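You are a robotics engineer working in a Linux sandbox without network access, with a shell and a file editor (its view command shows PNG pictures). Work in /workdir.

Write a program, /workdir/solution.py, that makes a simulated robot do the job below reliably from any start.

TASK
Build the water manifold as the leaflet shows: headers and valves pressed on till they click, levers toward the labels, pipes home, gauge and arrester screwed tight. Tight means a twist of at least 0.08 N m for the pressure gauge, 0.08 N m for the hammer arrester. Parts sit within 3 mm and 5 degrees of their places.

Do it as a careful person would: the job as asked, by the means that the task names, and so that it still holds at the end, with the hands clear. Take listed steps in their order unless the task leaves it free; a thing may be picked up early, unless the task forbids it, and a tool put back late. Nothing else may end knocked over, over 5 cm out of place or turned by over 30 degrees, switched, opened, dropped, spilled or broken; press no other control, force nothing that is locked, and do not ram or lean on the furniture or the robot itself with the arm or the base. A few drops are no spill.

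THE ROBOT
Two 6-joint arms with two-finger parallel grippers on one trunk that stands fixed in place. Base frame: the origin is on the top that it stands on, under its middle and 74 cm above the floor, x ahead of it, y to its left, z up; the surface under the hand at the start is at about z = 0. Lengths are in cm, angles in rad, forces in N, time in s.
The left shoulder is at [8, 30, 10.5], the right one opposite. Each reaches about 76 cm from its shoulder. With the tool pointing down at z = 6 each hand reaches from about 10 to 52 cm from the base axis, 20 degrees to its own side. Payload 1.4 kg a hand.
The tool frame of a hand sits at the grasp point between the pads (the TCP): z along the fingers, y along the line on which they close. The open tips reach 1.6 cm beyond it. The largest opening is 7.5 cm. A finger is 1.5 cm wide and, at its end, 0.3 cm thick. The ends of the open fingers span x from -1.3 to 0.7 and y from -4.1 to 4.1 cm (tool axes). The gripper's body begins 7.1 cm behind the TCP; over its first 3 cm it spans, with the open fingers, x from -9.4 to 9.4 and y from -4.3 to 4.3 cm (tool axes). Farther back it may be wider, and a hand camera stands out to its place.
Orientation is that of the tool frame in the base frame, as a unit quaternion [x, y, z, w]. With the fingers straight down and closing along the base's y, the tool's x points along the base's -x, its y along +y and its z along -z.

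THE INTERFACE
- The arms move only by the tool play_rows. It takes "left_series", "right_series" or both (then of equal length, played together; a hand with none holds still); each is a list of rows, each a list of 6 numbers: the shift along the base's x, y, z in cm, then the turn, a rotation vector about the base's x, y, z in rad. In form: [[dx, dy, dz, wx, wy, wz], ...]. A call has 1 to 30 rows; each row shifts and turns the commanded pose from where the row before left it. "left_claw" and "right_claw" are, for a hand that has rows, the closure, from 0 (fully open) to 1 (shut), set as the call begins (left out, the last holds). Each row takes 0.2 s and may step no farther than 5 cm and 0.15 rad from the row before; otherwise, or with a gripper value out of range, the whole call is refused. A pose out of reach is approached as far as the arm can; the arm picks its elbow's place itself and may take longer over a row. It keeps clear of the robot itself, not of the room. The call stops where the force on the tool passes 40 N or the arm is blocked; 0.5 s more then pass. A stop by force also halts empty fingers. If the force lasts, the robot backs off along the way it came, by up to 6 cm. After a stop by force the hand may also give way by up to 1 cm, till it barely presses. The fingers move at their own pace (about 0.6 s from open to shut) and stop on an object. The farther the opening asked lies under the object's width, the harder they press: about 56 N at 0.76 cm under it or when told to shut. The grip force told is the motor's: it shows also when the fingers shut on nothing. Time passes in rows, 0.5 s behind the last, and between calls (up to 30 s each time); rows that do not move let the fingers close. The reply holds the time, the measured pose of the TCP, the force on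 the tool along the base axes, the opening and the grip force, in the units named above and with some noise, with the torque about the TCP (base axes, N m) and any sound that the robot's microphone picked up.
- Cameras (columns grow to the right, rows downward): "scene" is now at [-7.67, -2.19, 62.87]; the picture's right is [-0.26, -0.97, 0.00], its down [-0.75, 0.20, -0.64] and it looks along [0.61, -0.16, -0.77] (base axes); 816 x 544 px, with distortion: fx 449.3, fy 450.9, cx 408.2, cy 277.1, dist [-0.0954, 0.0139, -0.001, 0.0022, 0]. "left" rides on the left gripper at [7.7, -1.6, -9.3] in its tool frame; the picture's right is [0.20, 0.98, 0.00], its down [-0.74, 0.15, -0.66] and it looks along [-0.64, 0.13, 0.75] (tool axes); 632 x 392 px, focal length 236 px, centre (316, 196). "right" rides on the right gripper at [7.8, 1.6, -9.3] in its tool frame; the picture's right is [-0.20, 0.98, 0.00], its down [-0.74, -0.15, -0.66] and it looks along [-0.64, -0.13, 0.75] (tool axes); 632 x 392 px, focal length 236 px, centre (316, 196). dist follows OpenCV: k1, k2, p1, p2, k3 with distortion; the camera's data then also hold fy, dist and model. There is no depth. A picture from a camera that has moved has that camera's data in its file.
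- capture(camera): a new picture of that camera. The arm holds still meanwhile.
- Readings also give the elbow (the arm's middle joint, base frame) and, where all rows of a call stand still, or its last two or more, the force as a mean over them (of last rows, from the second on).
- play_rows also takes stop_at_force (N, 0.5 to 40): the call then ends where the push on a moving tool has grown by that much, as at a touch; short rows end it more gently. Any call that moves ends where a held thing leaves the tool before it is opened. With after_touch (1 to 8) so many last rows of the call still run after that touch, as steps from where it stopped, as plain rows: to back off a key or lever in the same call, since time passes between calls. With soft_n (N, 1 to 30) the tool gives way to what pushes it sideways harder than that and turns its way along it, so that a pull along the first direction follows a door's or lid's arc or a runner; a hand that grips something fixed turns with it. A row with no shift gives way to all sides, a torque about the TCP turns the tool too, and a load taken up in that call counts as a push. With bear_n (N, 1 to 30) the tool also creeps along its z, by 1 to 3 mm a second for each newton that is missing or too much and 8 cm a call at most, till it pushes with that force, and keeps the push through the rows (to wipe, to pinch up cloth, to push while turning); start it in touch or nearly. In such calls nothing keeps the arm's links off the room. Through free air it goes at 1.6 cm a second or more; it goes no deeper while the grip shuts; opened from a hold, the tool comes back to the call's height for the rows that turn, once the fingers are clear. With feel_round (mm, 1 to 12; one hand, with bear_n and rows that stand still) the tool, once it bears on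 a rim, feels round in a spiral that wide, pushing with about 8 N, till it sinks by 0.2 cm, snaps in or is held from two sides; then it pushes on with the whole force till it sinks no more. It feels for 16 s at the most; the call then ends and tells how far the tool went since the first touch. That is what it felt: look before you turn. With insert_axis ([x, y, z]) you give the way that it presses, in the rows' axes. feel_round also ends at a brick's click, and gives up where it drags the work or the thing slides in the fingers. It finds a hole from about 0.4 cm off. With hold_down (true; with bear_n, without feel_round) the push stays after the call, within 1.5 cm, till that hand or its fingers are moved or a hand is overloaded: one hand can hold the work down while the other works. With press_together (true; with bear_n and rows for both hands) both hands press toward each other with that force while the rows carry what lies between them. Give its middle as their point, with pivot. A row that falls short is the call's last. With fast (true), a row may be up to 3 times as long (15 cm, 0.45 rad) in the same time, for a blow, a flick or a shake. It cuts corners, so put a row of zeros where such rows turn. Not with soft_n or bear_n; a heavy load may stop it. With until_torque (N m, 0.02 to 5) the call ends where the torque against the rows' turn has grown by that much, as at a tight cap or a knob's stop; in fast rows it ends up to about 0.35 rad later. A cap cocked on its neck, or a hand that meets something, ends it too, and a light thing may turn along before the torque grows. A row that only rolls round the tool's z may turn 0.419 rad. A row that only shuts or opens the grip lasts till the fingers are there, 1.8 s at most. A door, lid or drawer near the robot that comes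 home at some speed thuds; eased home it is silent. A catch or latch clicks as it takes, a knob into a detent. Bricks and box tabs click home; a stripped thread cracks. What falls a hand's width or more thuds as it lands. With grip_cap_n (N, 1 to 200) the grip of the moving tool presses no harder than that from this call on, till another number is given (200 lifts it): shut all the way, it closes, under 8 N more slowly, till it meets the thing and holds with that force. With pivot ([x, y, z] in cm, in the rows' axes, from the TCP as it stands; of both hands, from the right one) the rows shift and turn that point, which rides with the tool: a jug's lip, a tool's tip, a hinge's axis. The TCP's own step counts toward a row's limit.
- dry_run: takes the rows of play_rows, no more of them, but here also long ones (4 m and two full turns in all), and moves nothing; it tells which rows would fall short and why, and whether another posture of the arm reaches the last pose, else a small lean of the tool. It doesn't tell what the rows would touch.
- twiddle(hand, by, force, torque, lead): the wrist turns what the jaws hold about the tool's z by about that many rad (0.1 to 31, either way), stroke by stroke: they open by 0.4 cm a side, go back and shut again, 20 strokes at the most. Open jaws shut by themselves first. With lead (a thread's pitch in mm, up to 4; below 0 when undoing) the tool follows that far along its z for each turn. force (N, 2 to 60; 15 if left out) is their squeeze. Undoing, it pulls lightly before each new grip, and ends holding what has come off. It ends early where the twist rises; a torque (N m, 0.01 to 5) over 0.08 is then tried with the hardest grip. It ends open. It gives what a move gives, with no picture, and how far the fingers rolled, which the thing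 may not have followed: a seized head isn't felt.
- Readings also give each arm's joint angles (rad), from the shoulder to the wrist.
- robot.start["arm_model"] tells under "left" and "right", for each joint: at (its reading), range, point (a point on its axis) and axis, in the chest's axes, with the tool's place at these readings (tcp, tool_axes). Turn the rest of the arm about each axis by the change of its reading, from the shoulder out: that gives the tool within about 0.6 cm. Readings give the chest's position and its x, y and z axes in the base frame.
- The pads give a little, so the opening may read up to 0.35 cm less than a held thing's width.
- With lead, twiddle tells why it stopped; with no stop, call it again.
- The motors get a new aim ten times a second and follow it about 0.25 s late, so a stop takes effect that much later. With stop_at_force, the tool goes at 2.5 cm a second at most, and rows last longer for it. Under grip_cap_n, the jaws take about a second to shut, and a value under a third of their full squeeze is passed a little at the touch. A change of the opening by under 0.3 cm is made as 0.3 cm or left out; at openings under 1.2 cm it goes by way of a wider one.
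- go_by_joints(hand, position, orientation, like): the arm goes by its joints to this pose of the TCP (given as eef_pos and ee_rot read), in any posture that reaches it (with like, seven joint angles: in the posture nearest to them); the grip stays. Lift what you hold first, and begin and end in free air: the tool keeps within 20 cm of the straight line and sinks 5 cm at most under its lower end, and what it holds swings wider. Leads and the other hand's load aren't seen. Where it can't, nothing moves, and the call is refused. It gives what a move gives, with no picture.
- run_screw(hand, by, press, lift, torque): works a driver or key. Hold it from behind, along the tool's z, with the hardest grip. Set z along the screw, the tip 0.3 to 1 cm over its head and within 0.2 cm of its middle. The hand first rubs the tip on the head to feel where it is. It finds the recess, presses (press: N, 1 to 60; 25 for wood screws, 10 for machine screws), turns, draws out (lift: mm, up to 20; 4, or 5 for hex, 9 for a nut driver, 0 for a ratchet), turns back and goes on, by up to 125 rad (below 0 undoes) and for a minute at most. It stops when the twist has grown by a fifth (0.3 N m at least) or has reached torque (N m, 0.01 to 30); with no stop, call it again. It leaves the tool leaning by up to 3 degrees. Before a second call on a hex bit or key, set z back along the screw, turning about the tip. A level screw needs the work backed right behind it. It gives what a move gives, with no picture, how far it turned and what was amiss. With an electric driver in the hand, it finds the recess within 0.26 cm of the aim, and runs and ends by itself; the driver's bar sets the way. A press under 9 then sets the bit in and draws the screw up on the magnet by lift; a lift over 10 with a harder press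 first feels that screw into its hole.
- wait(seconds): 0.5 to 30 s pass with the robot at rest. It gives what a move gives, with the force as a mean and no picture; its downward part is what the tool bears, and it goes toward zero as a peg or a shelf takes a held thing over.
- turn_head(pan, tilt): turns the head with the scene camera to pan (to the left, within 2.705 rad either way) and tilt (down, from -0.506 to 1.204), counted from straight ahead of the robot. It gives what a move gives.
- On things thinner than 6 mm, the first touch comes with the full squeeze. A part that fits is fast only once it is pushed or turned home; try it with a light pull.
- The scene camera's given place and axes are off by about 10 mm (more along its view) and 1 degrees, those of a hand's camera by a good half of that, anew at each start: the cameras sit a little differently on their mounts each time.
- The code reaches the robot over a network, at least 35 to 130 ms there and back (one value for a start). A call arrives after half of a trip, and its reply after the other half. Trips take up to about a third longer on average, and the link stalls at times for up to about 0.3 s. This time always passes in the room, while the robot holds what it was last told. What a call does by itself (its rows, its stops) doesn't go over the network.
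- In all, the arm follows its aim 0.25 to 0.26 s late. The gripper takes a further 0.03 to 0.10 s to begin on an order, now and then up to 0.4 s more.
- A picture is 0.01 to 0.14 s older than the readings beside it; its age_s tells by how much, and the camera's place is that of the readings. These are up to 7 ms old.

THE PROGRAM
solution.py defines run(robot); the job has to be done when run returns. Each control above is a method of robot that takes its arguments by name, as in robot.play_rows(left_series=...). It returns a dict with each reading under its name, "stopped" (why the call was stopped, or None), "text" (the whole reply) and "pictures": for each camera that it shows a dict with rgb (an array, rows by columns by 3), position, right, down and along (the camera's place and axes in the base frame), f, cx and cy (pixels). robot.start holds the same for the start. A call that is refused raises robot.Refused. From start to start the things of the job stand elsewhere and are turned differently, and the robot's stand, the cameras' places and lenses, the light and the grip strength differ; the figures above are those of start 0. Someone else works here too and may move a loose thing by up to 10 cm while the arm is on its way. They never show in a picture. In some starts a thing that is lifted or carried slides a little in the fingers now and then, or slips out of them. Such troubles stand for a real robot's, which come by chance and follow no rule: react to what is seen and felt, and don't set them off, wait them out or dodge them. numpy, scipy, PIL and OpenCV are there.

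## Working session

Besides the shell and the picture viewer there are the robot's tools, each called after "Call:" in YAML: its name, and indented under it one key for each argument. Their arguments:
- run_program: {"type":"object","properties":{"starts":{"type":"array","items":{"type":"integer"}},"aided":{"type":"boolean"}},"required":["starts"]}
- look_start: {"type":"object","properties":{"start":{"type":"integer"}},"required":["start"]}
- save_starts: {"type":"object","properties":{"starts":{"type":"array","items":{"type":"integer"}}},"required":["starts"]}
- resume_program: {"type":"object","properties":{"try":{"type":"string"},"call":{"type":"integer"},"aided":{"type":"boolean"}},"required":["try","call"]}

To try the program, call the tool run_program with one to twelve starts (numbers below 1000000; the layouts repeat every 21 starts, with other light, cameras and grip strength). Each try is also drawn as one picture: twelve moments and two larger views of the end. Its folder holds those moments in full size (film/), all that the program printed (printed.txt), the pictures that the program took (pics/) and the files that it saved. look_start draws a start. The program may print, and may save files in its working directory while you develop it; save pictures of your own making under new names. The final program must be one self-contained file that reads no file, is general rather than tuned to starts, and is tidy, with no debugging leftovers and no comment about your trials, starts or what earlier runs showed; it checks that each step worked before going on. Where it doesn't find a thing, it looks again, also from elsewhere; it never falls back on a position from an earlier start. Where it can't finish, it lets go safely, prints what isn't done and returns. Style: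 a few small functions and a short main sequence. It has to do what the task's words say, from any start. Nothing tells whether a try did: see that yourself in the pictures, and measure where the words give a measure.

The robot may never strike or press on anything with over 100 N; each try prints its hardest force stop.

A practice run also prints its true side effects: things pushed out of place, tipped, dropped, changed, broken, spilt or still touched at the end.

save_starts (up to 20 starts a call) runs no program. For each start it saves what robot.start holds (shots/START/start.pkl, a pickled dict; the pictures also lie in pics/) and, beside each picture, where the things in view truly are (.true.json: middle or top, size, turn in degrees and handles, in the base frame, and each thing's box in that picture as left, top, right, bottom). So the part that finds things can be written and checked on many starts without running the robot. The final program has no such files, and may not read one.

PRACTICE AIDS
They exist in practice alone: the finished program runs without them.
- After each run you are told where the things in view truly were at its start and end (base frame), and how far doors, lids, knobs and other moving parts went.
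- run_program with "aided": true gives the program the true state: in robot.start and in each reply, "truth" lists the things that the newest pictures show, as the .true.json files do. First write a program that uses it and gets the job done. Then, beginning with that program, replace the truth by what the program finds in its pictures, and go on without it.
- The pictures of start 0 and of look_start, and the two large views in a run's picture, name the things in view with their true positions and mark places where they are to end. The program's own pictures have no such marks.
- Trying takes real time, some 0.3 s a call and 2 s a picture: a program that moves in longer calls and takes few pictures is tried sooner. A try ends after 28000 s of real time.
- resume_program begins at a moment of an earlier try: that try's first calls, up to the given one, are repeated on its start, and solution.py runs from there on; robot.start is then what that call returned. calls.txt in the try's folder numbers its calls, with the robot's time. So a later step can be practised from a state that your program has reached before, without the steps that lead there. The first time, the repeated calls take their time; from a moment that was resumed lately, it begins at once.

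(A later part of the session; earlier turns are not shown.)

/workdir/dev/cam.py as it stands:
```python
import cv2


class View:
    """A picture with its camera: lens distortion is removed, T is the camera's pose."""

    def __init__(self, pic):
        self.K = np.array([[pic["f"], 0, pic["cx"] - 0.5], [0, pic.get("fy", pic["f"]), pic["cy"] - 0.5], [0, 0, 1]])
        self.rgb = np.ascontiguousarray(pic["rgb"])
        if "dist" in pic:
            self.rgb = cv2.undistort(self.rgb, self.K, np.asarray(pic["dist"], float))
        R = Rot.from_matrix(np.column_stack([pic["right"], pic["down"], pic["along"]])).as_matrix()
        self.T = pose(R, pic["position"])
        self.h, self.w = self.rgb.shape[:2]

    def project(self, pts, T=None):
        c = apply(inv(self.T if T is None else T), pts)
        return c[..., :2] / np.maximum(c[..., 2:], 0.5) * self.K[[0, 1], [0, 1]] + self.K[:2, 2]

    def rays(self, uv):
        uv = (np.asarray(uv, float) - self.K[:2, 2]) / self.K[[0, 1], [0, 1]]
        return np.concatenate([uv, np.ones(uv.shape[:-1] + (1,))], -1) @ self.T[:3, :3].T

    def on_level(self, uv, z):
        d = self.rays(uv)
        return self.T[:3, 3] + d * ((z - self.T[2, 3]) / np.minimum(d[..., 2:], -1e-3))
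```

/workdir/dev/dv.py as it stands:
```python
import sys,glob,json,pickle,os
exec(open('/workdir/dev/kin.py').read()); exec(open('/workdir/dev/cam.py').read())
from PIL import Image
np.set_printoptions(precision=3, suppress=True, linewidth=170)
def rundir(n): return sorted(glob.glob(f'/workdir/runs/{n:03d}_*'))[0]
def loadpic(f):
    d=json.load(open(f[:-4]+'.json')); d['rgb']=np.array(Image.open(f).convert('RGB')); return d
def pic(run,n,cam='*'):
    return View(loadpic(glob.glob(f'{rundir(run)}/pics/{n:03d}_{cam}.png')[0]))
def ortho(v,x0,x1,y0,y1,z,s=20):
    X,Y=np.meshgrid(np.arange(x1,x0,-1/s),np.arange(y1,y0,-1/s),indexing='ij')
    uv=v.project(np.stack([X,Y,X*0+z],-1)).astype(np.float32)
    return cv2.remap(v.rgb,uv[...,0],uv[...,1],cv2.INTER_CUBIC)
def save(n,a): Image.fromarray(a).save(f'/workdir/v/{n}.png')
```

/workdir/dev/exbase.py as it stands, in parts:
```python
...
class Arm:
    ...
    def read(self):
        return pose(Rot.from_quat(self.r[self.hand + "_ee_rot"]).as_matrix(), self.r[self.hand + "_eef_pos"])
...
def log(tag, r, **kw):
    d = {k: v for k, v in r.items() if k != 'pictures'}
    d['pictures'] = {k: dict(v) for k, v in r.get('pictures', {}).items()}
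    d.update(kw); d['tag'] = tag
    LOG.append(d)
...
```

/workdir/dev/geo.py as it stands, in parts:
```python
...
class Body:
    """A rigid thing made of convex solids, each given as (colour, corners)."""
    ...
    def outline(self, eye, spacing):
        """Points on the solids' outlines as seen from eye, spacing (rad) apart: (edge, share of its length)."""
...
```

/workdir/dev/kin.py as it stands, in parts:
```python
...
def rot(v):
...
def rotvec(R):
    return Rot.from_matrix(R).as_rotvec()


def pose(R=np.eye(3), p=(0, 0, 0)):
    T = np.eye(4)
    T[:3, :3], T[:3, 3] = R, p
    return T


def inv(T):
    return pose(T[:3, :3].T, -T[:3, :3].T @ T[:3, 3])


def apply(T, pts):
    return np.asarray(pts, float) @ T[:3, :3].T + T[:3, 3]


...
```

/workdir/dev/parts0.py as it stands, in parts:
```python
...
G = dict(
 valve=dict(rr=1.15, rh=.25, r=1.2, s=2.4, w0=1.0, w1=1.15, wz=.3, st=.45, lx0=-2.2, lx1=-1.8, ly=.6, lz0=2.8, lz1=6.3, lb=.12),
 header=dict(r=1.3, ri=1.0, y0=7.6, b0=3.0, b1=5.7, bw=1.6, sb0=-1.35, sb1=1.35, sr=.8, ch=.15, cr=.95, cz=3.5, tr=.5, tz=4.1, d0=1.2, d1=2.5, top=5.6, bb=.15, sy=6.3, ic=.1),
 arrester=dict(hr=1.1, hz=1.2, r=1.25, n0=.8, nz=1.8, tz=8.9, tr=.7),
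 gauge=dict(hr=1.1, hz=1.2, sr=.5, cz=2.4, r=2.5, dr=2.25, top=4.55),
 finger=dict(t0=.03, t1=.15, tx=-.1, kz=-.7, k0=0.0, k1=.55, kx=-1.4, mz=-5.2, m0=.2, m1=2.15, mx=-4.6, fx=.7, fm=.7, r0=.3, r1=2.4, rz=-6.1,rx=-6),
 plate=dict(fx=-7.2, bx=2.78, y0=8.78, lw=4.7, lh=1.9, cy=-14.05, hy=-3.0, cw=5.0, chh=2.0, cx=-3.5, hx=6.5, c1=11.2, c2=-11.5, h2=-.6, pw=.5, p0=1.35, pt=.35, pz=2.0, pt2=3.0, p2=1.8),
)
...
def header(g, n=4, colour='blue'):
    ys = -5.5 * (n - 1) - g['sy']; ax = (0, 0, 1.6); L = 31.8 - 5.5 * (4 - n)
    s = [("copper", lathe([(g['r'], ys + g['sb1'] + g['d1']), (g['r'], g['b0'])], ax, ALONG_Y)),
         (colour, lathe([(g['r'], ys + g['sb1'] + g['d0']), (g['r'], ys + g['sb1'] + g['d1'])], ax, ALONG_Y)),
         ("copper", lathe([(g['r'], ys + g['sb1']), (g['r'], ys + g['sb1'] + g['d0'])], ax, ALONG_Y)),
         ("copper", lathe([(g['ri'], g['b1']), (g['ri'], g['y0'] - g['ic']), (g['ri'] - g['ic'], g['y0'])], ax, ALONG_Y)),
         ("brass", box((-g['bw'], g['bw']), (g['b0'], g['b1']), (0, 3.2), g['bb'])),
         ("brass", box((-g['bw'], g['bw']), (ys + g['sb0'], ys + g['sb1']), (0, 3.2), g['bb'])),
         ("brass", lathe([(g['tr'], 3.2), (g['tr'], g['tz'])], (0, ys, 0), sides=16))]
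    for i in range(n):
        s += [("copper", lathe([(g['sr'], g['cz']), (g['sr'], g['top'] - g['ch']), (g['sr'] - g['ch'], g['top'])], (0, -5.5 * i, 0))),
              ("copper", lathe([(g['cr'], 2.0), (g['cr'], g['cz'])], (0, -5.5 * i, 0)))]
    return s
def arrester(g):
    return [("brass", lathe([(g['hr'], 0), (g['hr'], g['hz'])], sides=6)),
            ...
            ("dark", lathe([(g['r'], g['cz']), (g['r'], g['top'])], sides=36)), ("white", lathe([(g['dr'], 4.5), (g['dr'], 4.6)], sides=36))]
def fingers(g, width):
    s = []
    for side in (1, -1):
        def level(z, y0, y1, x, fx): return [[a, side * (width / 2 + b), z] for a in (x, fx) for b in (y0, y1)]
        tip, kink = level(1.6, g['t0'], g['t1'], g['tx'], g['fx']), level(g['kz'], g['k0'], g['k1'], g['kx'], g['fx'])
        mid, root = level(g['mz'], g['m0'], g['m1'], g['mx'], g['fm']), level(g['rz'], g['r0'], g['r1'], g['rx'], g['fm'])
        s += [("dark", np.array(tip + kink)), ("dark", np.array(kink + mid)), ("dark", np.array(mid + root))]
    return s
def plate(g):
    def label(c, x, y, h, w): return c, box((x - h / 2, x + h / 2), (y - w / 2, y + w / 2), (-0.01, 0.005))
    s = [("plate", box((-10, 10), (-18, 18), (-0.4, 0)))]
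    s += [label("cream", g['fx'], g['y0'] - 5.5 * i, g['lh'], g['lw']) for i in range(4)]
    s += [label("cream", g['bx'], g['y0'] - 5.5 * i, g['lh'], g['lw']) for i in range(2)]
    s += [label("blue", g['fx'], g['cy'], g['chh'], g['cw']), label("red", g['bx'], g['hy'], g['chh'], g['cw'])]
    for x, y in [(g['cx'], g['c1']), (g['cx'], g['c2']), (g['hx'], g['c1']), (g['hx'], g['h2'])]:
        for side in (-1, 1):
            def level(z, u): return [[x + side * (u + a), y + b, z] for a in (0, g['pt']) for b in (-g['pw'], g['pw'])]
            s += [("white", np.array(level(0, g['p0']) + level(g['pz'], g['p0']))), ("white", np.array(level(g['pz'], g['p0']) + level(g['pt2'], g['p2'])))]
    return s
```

View /workdir/v/a.png

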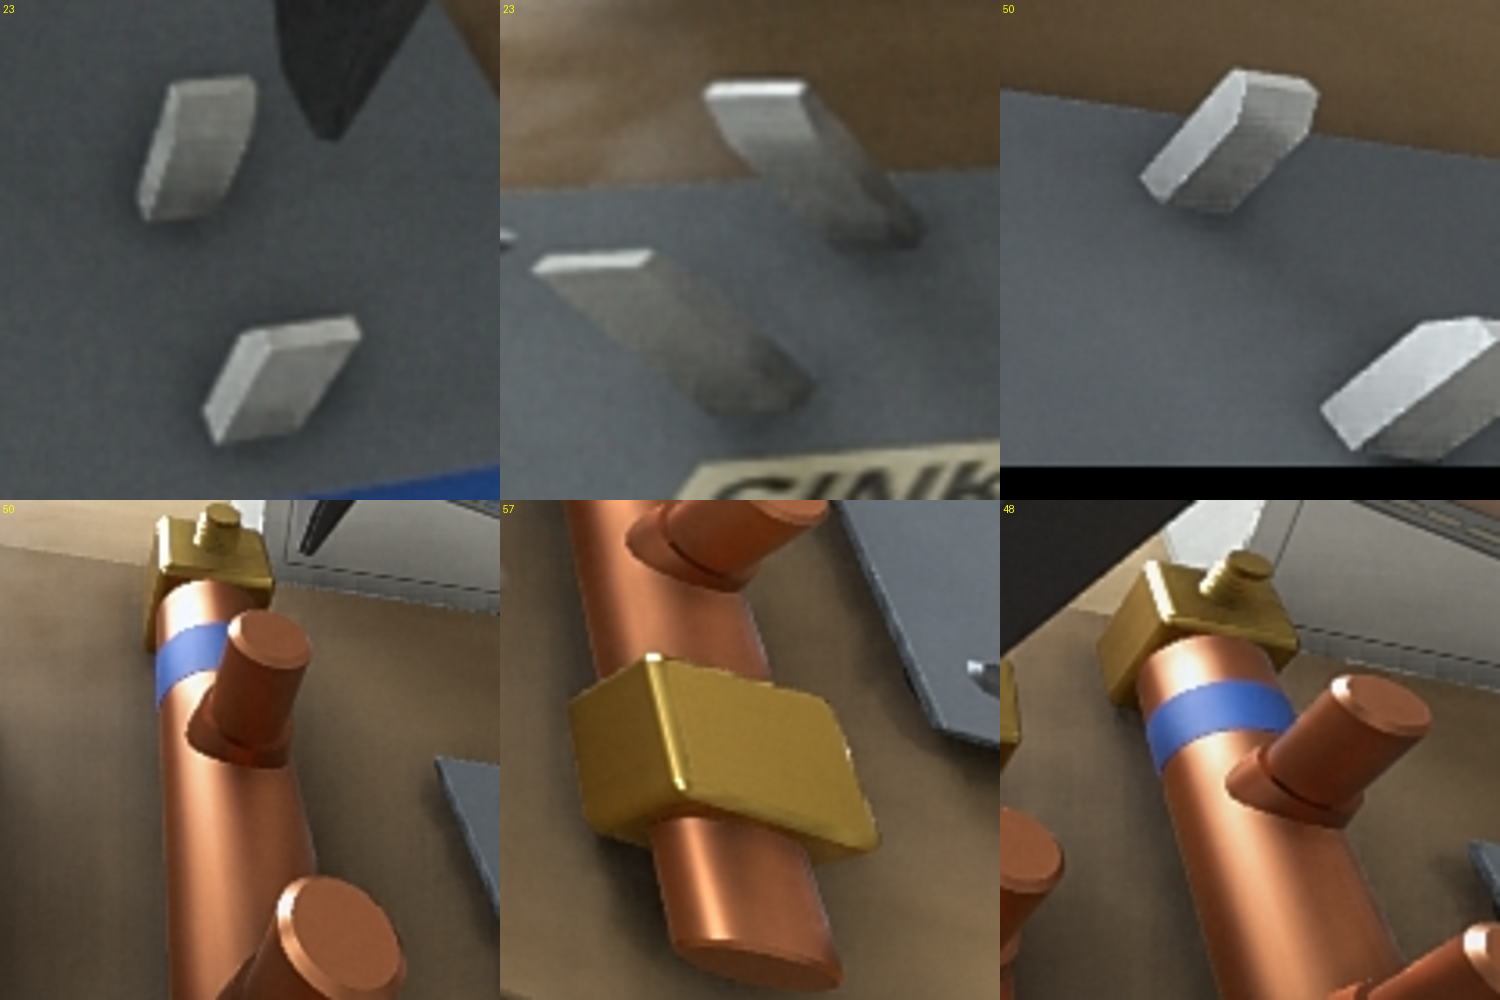

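```bash
cd /workdir; python3 - <<'E'
s=open('dev/parts0.py').read()
old=s[s.index("            def level(z, u): return"):s.index("    return s\n",s.index("def level(z, u)"))]
new='''            prong = [(g['p0'], 0), (g['p0'] + g['pt'], 0), (g['p0'], g['pz']), (g['p2'], g['pt2']), (g['p0'] + g['pt'], g['pt2'])]
            s.append(("white", np.array([[x + side * u, y + b, z] for u, z in prong for b in (-g['pw'], g['pw'])])))
'''
s=s.replace(old,new).replace("p0=1.35, pt=.35, pz=2.0, pt2=3.0, p2=1.8","p0=1.35, pt=.5, pz=2.4, pt2=2.8, p2=1.7")
open('dev/parts0.py','w').write(s)
E
cat > dev/trk0.py <<'E'
exec(open('/workdir/dev/dv.py').read())
for f in ('geo','parts0'): exec(open(f'/workdir/dev/{f}.py').read())
def cast(view, scene, uv):
    rays = view.rays(uv); far = np.full(len(uv), np.inf); who = np.full(len(uv), -1); col = np.full(len(uv), -1)
    for k, (body, T) in enumerate(scene):
        d, s = body.cast(apply(inv(T), view.T[:3, 3]), rays @ T[:3, :3])
        m = d < far
        far[m], who[m], col[m] = d[m], k * 1000 + s[m], body.colour[s[m]]
    return far, who, col
def sight(view, body, T, others=(), spacing=4):
    e, t = body.outline(apply(inv(T), view.T[:3, 3]), spacing / view.K[0, 0])
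    a, b = body.verts[e[:, 0]], body.verts[e[:, 1]]
    p = a + t * (b - a); C = inv(T) @ view.T
    uv = view.project(p, C); depth = apply(inv(C), p)[:, 2]
    along = view.project(p + 0.01 * (b - a), C) - uv
    out = view.project(p + 0.01 * (body.planes[e[:, 2], :3] + body.planes[e[:, 3], :3]), C) - uv
    n = np.c_[along[:, 1], -along[:, 0]]; n *= (np.sign((n * out).sum(1)) / (np.linalg.norm(n, axis=1) + 1e-12))[:, None]
    ok = (depth > 2) & (uv > 4).all(1) & (uv < (view.w - 5, view.h - 5)).all(1)
    e, t, p, uv, n, depth = (x[ok] for x in (e, t, p, uv, n, depth))
    far, who, col = (x.reshape(2, -1) for x in cast(view, [(body, T), *others], np.vstack([uv - 1.5 * n, uv + 1.5 * n])))
    ok = (who[0] == e[:, 4]) & (far[1] > depth - 0.3) & (col[0] != col[1])
    return dict(e=e[ok], t=t[ok], p=p[ok], uv=uv[ok], n=n[ok], cin=col[0][ok], cout=col[1][ok])
def prep(v):
    v.log = np.log(v.rgb.astype(np.float32) + 10)
    return v
MIX = np.array([[.33, .33, .33], [1.2, 0, -1.2], [-1.2, 2.4, -1.2]]).T
def search(v, S, reach):
    s = np.arange(-reach - 2, reach + 2.01, .5)
    xy = (S['uv'][:, None] + s[None, :, None] * S['n'][:, None]).astype(np.float32)
    tang = np.c_[S['n'][:, 1], -S['n'][:, 0]][:, None].astype(np.float32)
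    f = sum(cv2.remap(v.rgb.astype(np.float32), *(xy + k * tang).transpose(2, 0, 1), cv2.INTER_LINEAR, borderMode=cv2.BORDER_REPLICATE) for k in (-1, 0, 1)) / 3
    l = np.log(f + 10) @ MIX
    g = np.linalg.norm(l[:, :-6] + l[:, 1:-5] + l[:, 2:-4] - l[:, 4:-2] - l[:, 5:-1] - l[:, 6:], axis=2) / 3; s = s[3:-3]
    k = np.argmax((g * np.exp(-.5 * (s / reach) ** 2))[:, 1:-1], 1) + 1; i = np.arange(len(k))
    a, b, c = g[i, k - 1], g[i, k], g[i, k + 1]
    off = s[k] + .5 * np.clip(.5 * (a - c) / np.minimum(a - 2 * b + c, -1e-6), -1, 1)
    return off, b
def nudge(T, x): return T @ pose(rot(x[3:]), x[:3])
def jac(v, T, p, n):
    C = inv(v.T) @ T; c = apply(C, p); f = v.K[0, 0]
    g = np.c_[n[:, 0], n[:, 1], -(n * c[:, :2]).sum(1) / c[:, 2]] * (f / c[:, 2:]) @ C[:3, :3]
    return np.c_[g, np.cross(p, g)]
def fit(v, body, T, others=(), reaches=(8, 6, 4, 3, 2, 2), sig=(2, 2, 2, .2, .2, .2)):
    T0 = T
    for reach in reaches:
        S = sight(v, body, T, others)
        if len(S['p']) < 6: return T, 0
        off, st = search(v, S, reach); J = jac(v, T, S['p'], S['n']); x = np.zeros(6)
        D = inv(T0) @ T; d = np.r_[D[:3, 3], rotvec(D[:3, :3])]; P = np.diag(1 / np.array(sig) ** 2) * reach ** 2
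        for it in range(6):
            w = (st > .1) / (1 + ((off - J @ x) / (reach * (.7 if it < 2 else .25))) ** 2)
            x = np.linalg.solve(J.T @ (w[:, None] * J) + P, J.T @ (w * off) - P @ d)
        T = nudge(T, x)
    return T, np.mean((np.abs(off - J @ x) < .7) & (st > .1))
def draw(v, items, zoom=3, pad=15, flip=True, region=None):
    Ss = [sight(v, b, T, o, 1.5) for b, T, o in items]; uv = np.vstack([S['uv'] for S in Ss])
    lo = np.maximum(uv.min(0) - pad, 0).astype(int); hi = np.minimum(uv.max(0) + pad, (v.w, v.h)).astype(int)
    if zoom > 20: zoom = zoom / (hi - lo).max()
    im = cv2.resize(v.rgb[lo[1]:hi[1], lo[0]:hi[0]], None, fx=zoom, fy=zoom, interpolation=cv2.INTER_CUBIC)
    for p in (uv - lo + .5) * zoom - .5: cv2.circle(im, (int(round(p[0])), int(round(p[1]))), 0 if zoom<2.5 else 1, (0, 255, 0), -1)
    return np.ascontiguousarray(im[::-1, ::-1]) if flip else im
def tile(ims, name, cols=3):
    h = max(i.shape[0] for i in ims); w = max(i.shape[1] for i in ims)
    W = np.zeros((h * ((len(ims) + cols - 1) // cols), w * cols, 3), np.uint8)
    for k, i in enumerate(ims): W[k // cols * h:k // cols * h + i.shape[0], k % cols * w:k % cols * w + i.shape[1]] = i
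    save(name, W)
def shapefit(obs, make, g, free, iters=5, reach=(3, 2, 2, 1.5, 1.5), sig=(2, 2, 2, .2, .2, .2)):
    """obs: list of dicts v,T,others,args"""
    g = dict(g)
    for it in range(iters):
        H = np.eye(len(free)) * 30; b = np.zeros(len(free)); cache = {}; rr = []
        for o in obs:
            key = o.get('args', ())
            if key not in cache:
                B = Body(make(g, *key)); cache[key] = B, [(np.vstack([p for _, p in make({**g, k: g[k] + 1e-3}, *key)]) - B.verts) / 1e-3 for k in free]
            B, dV = cache[key]; v = o['v']
            o['T'], o['score'] = fit(v, B, o['T'], o.get('others', ()), (reach[min(it, len(reach) - 1)],), o.get('sig', sig))
            S = sight(v, B, o['T'], o.get('others', ()), 2); off, st = search(v, S, reach[min(it, len(reach) - 1)]); J = jac(v, o['T'], S['p'], S['n'])
            K = np.array([((d[S['e'][:, 0]] * (1 - S['t']) + d[S['e'][:, 1]] * S['t']) * J[:, :3]).sum(1) for d in dV]).T
            w = (st > .1) / (1 + (off / (1.5 if it < 2 else .5)) ** 2)
            Ai = np.linalg.inv(J.T @ (w[:, None] * J) + np.diag(4 / np.array(o.get('sig', sig)) ** 2)); AB = J.T @ (w[:, None] * K)
            H += K.T @ (w[:, None] * K) - AB.T @ Ai @ AB; b += K.T @ (w * off) - AB.T @ Ai @ J.T @ (w * off); rr.append(np.median(abs(off)))
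        for k, d in zip(free, np.linalg.solve(H, b)): g[k] = g[k] + d
    print('res', np.round(np.mean(rr), 3), {k: round(float(g[k]), 3) for k in g})
    return g
def logviews(path, hands=('left', 'right')):
    L = pickle.load(open(path, 'rb')); out = []; r = None
    for i, d in enumerate(L):
        if not d['tag'].startswith('cap'): r = d; continue
        h, p = list(d['pictures'].items())[0]
        if h not in hands or r is None: continue
        v = View(p); v.hand = h; v.width = r[h + '_width']; v.truth = d.get('truth')
        v.K[:2, 2] += (-.19, .4)
        v.tool = pose(Rot.from_quat(r[h + '_ee_rot']).as_matrix(), r[h + '_eef_pos']); out.append(v)
    return out
E
cat > dev/f2.py <<'E'
exec(open('/workdir/dev/trk0.py').read())
V=logviews(rundir(7)+'/log.pkl')[-10:]
obs=[]
for v in V:
    B=Body(fingers(G['finger'],v.width)); T,s=fit(v,B,v.tool,reaches=(16,12,10,8,6,4,3),sig=(1,1,1,.01,.01,.01)); print(s,(inv(v.tool)@T)[:3,3])
    obs.append(dict(v=v,T=T,args=(v.width,),sig=(1,1,1,.001,.001,.001)))
tile([draw(o['v'],[(Body(fingers(G['finger'],o['v'].width)),o['T'],())],560) for o in [obs[i] for i in (0,2,4,5,7,9)]],'a')
E
python3 dev/f2.py
```

```text
0.24528301886792453 [ 0.014  0.277 -0.   ]
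0.25471698113207547 [0.065 0.255 0.034]
0.27358490566037735 [0.096 0.278 0.069]
0.4549763033175355 [0.125 0.341 0.043]
0.362962962962963 [-0.05   0.262  0.066]
0.2523364485981308 [0.483 0.24  0.155]
0.20465116279069767 [0.513 0.229 0.22 ]
0.25339366515837103 [ 0.62   0.143 -0.023]
0.29357798165137616 [ 0.673  0.102 -0.028]
0.32142857142857145 [ 0.525  0.185 -0.006]
```

View /workdir/v/a.png

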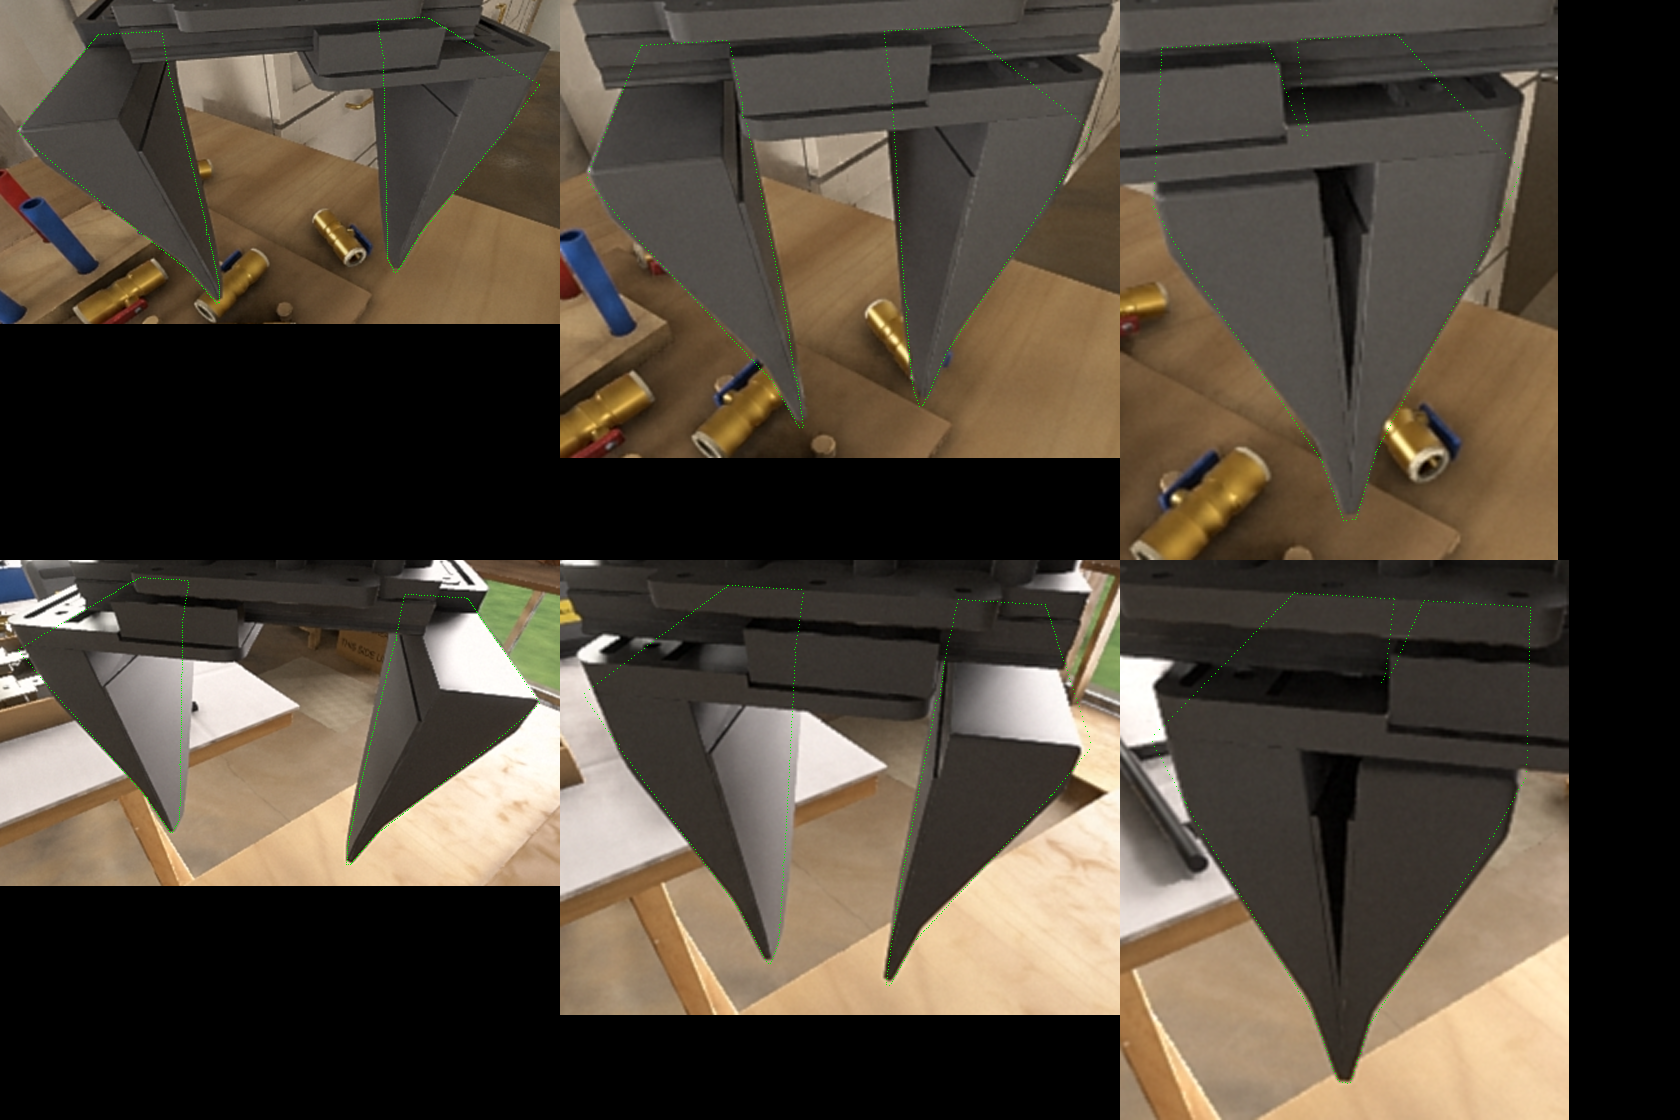

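```bash
cd /workdir; cat >> dev/parts0.py <<'E'
def palm(width):
    w = width / 2
    return [("dark", box((-9.4, 0.75), (-w - 2.5, -w + 2.5), (-7.4, -6.2))), ("dark", box((-9.4, -4.0), (w - 2.5, w + 2.5), (-7.4, -6.2))),
            ("dark", box((-7.5, -1.2), (-4.9, 4.9), (-10.1, -7.0)))]
E
cat > dev/f2.py <<'E'
exec(open('/workdir/dev/trk0.py').read())
V=logviews(rundir(7)+'/log.pkl')[-10:]
groups=[V[:5],V[5:]]
for s in [11,7,13,9,20]:
    W=logviews(f'runs/006_start{s}/log.pkl')
    for h in ('right','left'): groups.append([v for v in W if v.hand==h][2::9])
    del W
g=dict(G['finger']); free=['t1','tx','kz','k0','k1','kx','m0','m1','mx','fm','mz','r1','t0']
M=[]
for gr in groups:
    C=pose(Rot.from_matrix([(inv(v.tool)@v.T)[:3,:3] for v in gr]).mean().as_matrix(),np.mean([(inv(v.tool)@v.T)[:3,3] for v in gr],0))
    for v in gr: v.T=C
    v=gr[0]; M.append(fit(v,Body(fingers(g,v.width)),np.eye(4),[(Body(palm(v.width)),np.eye(4))],reaches=(16,12,10,8,6,4,3),sig=(1,1,1,.002,.002,.002))[0])
sig=np.array([1,1,1,.01,.01,.01])
for it,reach in enumerate([4,3,3,2,2,2,1.5,1.5]):
    H=np.eye(len(free))*100; b=np.zeros(len(free)); rr=[]; st_=[]
    for k,gr in enumerate(groups):
        Js=[];Ks=[];os_=[];ws=[]
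        for v in gr:
            B=Body(fingers(g,v.width)); dV=[(np.vstack([p for _,p in fingers({**g,n:g[n]+1e-3},v.width)])-B.verts)/1e-3 for n in free]
            S=sight(v,B,M[k],[(Body(palm(v.width)),M[k])],3); off,st=search(v,S,reach); J=jac(v,M[k],S['p'],S['n'])
            Ks.append(np.array([((d[S['e'][:,0]]*(1-S['t'])+d[S['e'][:,1]]*S['t'])*J[:,:3]).sum(1) for d in dV]).T); Js.append(J); os_.append(off); ws.append((st>.15)*(S['p'][:,2]>-5.6)/(1+(off/(reach/3))**2))
        J,K,off,w=np.vstack(Js),np.vstack(Ks),np.concatenate(os_),np.concatenate(ws)
        d=np.r_[M[k][:3,3],rotvec(M[k][:3,:3])]; P=np.diag(2/sig**2)
        Ai=np.linalg.inv(J.T@(w[:,None]*J)+P); AB=J.T@(w[:,None]*K); a=J.T@(w*off)-P@d
        H+=K.T@(w[:,None]*K)-AB.T@Ai@AB; b+=K.T@(w*off)-AB.T@Ai@a; st_.append((Ai,AB,a)); rr.append(np.median(abs(off[w>0])))
    dg=np.linalg.solve(H,b)*(it>0)
    for n,d in zip(free,dg): g[n]+=d
    for k,(Ai,AB,a) in enumerate(st_): M[k]=nudge(M[k],Ai@(a-AB@dg))
print(np.round(rr,2),{k:round(float(x),3) for k,x in g.items()})
for k,gr in enumerate(groups): print(gr[0].hand,gr[0].T[:3,3],(inv(M[k])@gr[0].T)[:3,3],np.degrees(rotvec(M[k][:3,:3])))
tile([draw(v,[(Body(fingers(g,v.width)),M[k],[(Body(palm(v.width)),M[k])])],560) for k,v in [(0,V[0]),(0,V[2]),(0,V[4]),(1,V[5]),(1,V[7]),(4,groups[4][0])]],'a')
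E
python3 dev/f2.py
```

```text
[0.52 0.52 0.47 0.33 0.41 0.38 0.51 0.29 0.43 0.5  0.43 0.43] {'t0': 0.07, 't1': 0.307, 'tx': 0.181, 'kz': -0.631, 'k0': -0.031, 'k1': 0.444, 'kx': -1.476, 'mz': -4.728, 'm0': 0.272, 'm1': 1.883, 'mx': -5.298, 'fx': 0.7, 'fm': 0.844, 'r0': 0.3, 'r1': 2.505, 'rz': -6.1, 'rx': -6.0}
right [ 7.773  1.617 -9.312] [  7.992   1.333 -10.052] [ 0.296 -0.085  0.092]
left [ 7.741 -1.543 -9.405] [  7.52   -1.704 -10.285] [ 0.007  0.063 -0.502]
right [ 7.73   1.6   -9.319] [ 7.9    1.524 -8.955] [-0.799  0.337  0.031]
left [ 7.653 -1.611 -9.379] [ 6.822 -1.494 -9.152] [ 0.182  0.403 -0.326]
right [ 7.778  1.628 -9.358] [ 7.707  2.126 -9.625] [0.273 0.202 0.057]
left [ 7.72  -1.672 -9.391] [ 7.493 -1.939 -9.429] [-0.121  0.446  0.17 ]
right [ 7.729  1.595 -9.336] [ 7.883  1.687 -9.157] [-0.175  0.32   0.199]
left [ 7.733 -1.582 -9.378] [ 7.794 -1.39  -9.627] [-0.405  0.234  0.125]
right [ 7.723  1.653 -9.329] [ 7.577  1.252 -9.292] [-0.137  0.229  0.38 ]
left [ 7.691 -1.733 -9.393] [ 7.976 -1.918 -9.279] [ 0.182 -0.558 -0.088]
right [ 7.759  1.609 -9.348] [ 7.757  2.134 -9.315] [ 0.555  0.318 -0.034]
left [ 7.669 -1.726 -9.371] [  8.088  -1.691 -10.53 ] [-0.095  0.291 -0.287]
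```

View /workdir/v/a.png

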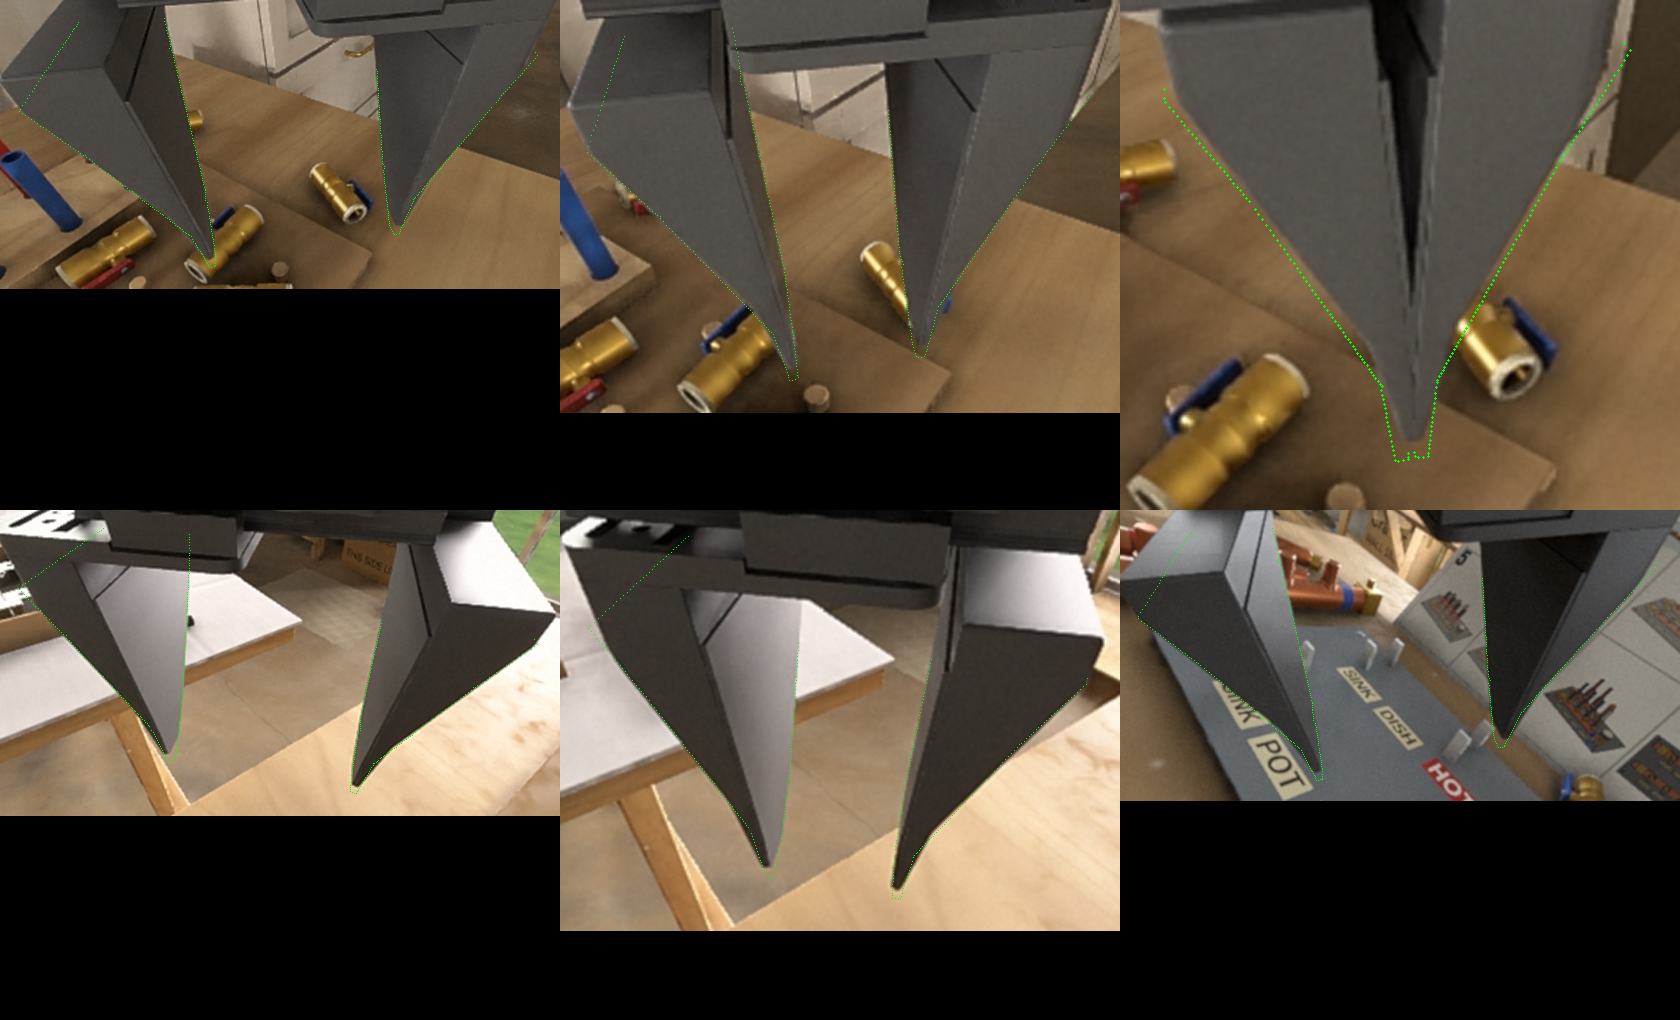

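```bash
cd /workdir; python3 - <<'E'
s=open('dev/parts0.py').read()
a=s.index("def fingers"); b=s.index("def plate")
s=s[:a]+'''def fingers(g, width):
    s = []; width = 7.5 + (width - 7.5) * g['ws']
    for side in (1, -1):
        def level(z, y0, y1, x, fx): return [[a, side * (width / 2 + b), z] for a in (x, fx) for b in (y0, y1)]
        tip, kink = level(1.6, g['t0'], g['t1'], g['tx'], g['fx']), level(g['kz'], g['k0'], g['k1'], g['kx'], g['fx'])
        mid, root = level(g['mz'], g['m0'], g['m1'], g['mx'], g['fm']), level(g['rz'], g['r0'], g['r1'], g['rx'], g['fm'])
        s += [("dark", np.array(tip + kink)), ("dark", np.array(kink + mid)), ("dark", np.array(mid + root))]
    return s
'''+s[b:]
s=s.replace("finger=dict(t0=.03, t1=.15, tx=-.1, kz=-.7, k0=0.0, k1=.55, kx=-1.4, mz=-5.2, m0=.2, m1=2.15, mx=-4.6, fx=.7, fm=.7, r0=.3, r1=2.4, rz=-6.1,rx=-6)",
 "finger=dict(ws=1.0,t0=.0, t1=.13, tx=-.1, kz=-.6, k0=0.05, k1=.52, kx=-1.4, mz=-4.8, m0=.2, m1=1.95, mx=-4.4, fx=.7, fm=.7, r0=.3, r1=2.3, rz=-6.1,rx=-6)")
open('dev/parts0.py','w').write(s)
s=open('dev/f2.py').read()
s=s.replace("'r1','t0']","'r1','t0','ws']").replace("M[k])],3); off","M[k])],1); off").replace("ws.append((st>.15)*(S['p'][:,2]>-5.6)","ws.append((st>.15)*(S['p'][:,2]>-4.6)*(.3+3*(S['p'][:,2]>1.55))")
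s=s.replace("[4,3,3,2,2,2,1.5,1.5]","[4,4,4,3,3,3,2,2,2,2,1.5,1.5]").replace("H=np.eye(len(free))*100","H=np.eye(len(free))*1000")
open('dev/f2.py','w').write(s)
E
python3 dev/f2.py
```

```text
[0.88 0.58 0.55 0.47 0.39 0.46 0.62 0.4  0.58 0.35 0.69 0.54] {'ws': 0.999, 't0': 0.022, 't1': 0.276, 'tx': -0.211, 'kz': -0.607, 'k0': -0.143, 'k1': 0.547, 'kx': -1.03, 'mz': -4.152, 'm0': 0.259, 'm1': 1.914, 'mx': -4.928, 'fx': 0.7, 'fm': 0.726, 'r0': 0.3, 'r1': 2.662, 'rz': -6.1, 'rx': -6.0}
right [ 7.773  1.617 -9.312] [ 7.742  1.33  -9.589] [ 0.479 -1.288 -0.056]
left [ 7.741 -1.543 -9.405] [ 7.327 -1.643 -9.705] [-0.174 -0.596 -0.738]
right [ 7.73   1.6   -9.319] [ 8.023  1.411 -8.781] [-1.424  0.459  0.864]
left [ 7.653 -1.611 -9.379] [ 6.939 -1.415 -8.945] [ 0.736  0.821 -1.027]
right [ 7.778  1.628 -9.358] [ 7.514  2.038 -9.052] [ 0.52  -0.643  0.389]
left [ 7.72  -1.672 -9.391] [ 7.579 -1.901 -9.239] [ 0.549  0.474 -0.376]
right [ 7.729  1.595 -9.336] [ 7.984  1.613 -9.001] [-0.808  0.257  0.898]
left [ 7.733 -1.582 -9.378] [ 7.933 -1.303 -9.342] [ 0.115  0.876 -0.553]
right [ 7.723  1.653 -9.329] [ 7.687  1.282 -9.062] [-0.683  0.708  0.514]
left [ 7.691 -1.733 -9.393] [ 8.296 -1.547 -9.304] [-0.314 -0.93  -1.229]
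right [ 7.759  1.609 -9.348] [ 7.86   2.109 -9.289] [-0.324 -0.069  0.614]
left [ 7.669 -1.726 -9.371] [  8.196  -1.677 -10.394] [ 0.16   0.525 -0.56 ]
```

View /workdir/v/a.png

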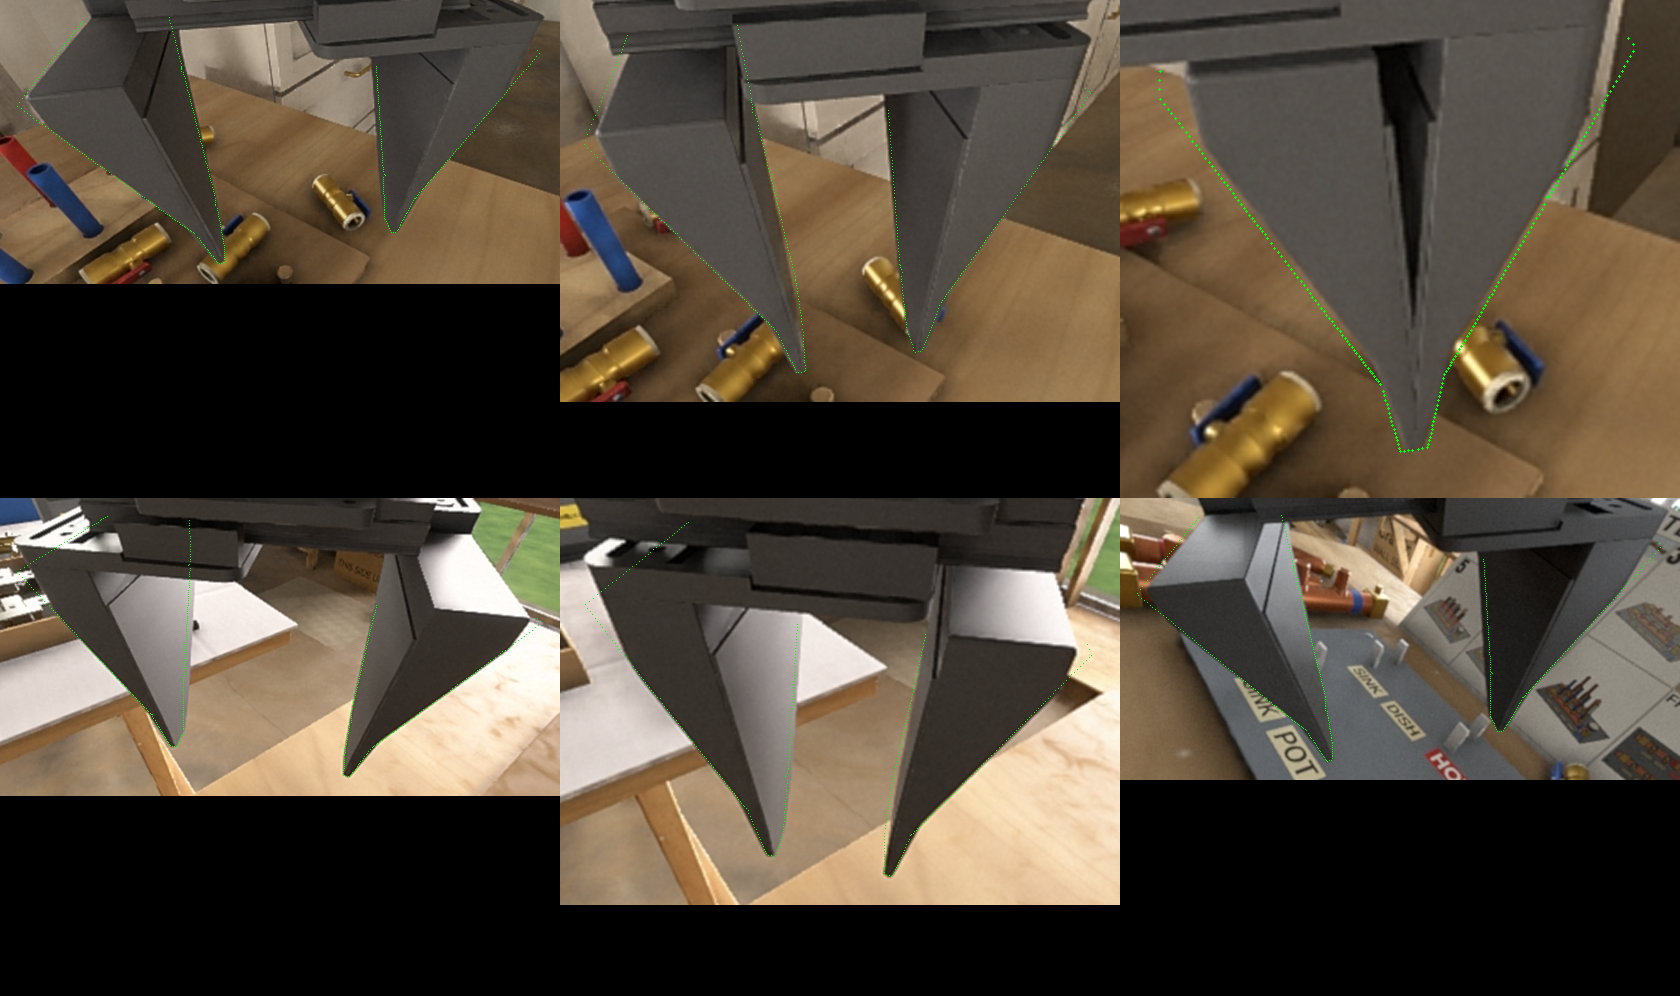

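```bash
cd /workdir; cat >> dev/f2.py <<'E'
def dbg(v,B,T,o,c,r=22,z=12,reach=3):
    S=sight(v,B,T,o,1); off,st=search(v,S,reach); m=S['uv']+off[:,None]*S['n']
    lo=(c-r).astype(int); im=cv2.resize(v.rgb[lo[1]:lo[1]+2*r,lo[0]:lo[0]+2*r],None,fx=z,fy=z,interpolation=cv2.INTER_NEAREST)
    for P,col in((S['uv'],(0,255,0)),(m,(255,0,0))):
        for p in (P-lo+.5)*z-.5: cv2.circle(im,(int(p[0]),int(p[1])),2,col,-1)
    return im[::-1,::-1]
ims=[]
for k,v in [(0,V[0]),(1,V[5]),(0,V[3])]:
    for sd in(1,-1): ims.append(dbg(v,Body(fingers(g,v.width)),M[k],[],v.project(apply(M[k],[.7,sd*v.width/2,.3]))))
tile(ims,'a')
E
python3 dev/f2.py | head -1
```

```text
[0.88 0.58 0.55 0.47 0.39 0.46 0.62 0.4  0.58 0.35 0.69 0.54] {'ws': 0.999, 't0': 0.022, 't1': 0.276, 'tx': -0.211, 'kz': -0.607, 'k0': -0.143, 'k1': 0.547, 'kx': -1.03, 'mz': -4.152, 'm0': 0.259, 'm1': 1.914, 'mx': -4.928, 'fx': 0.7, 'fm': 0.726, 'r0': 0.3, 'r1': 2.662, 'rz': -6.1, 'rx': -6.0}
```

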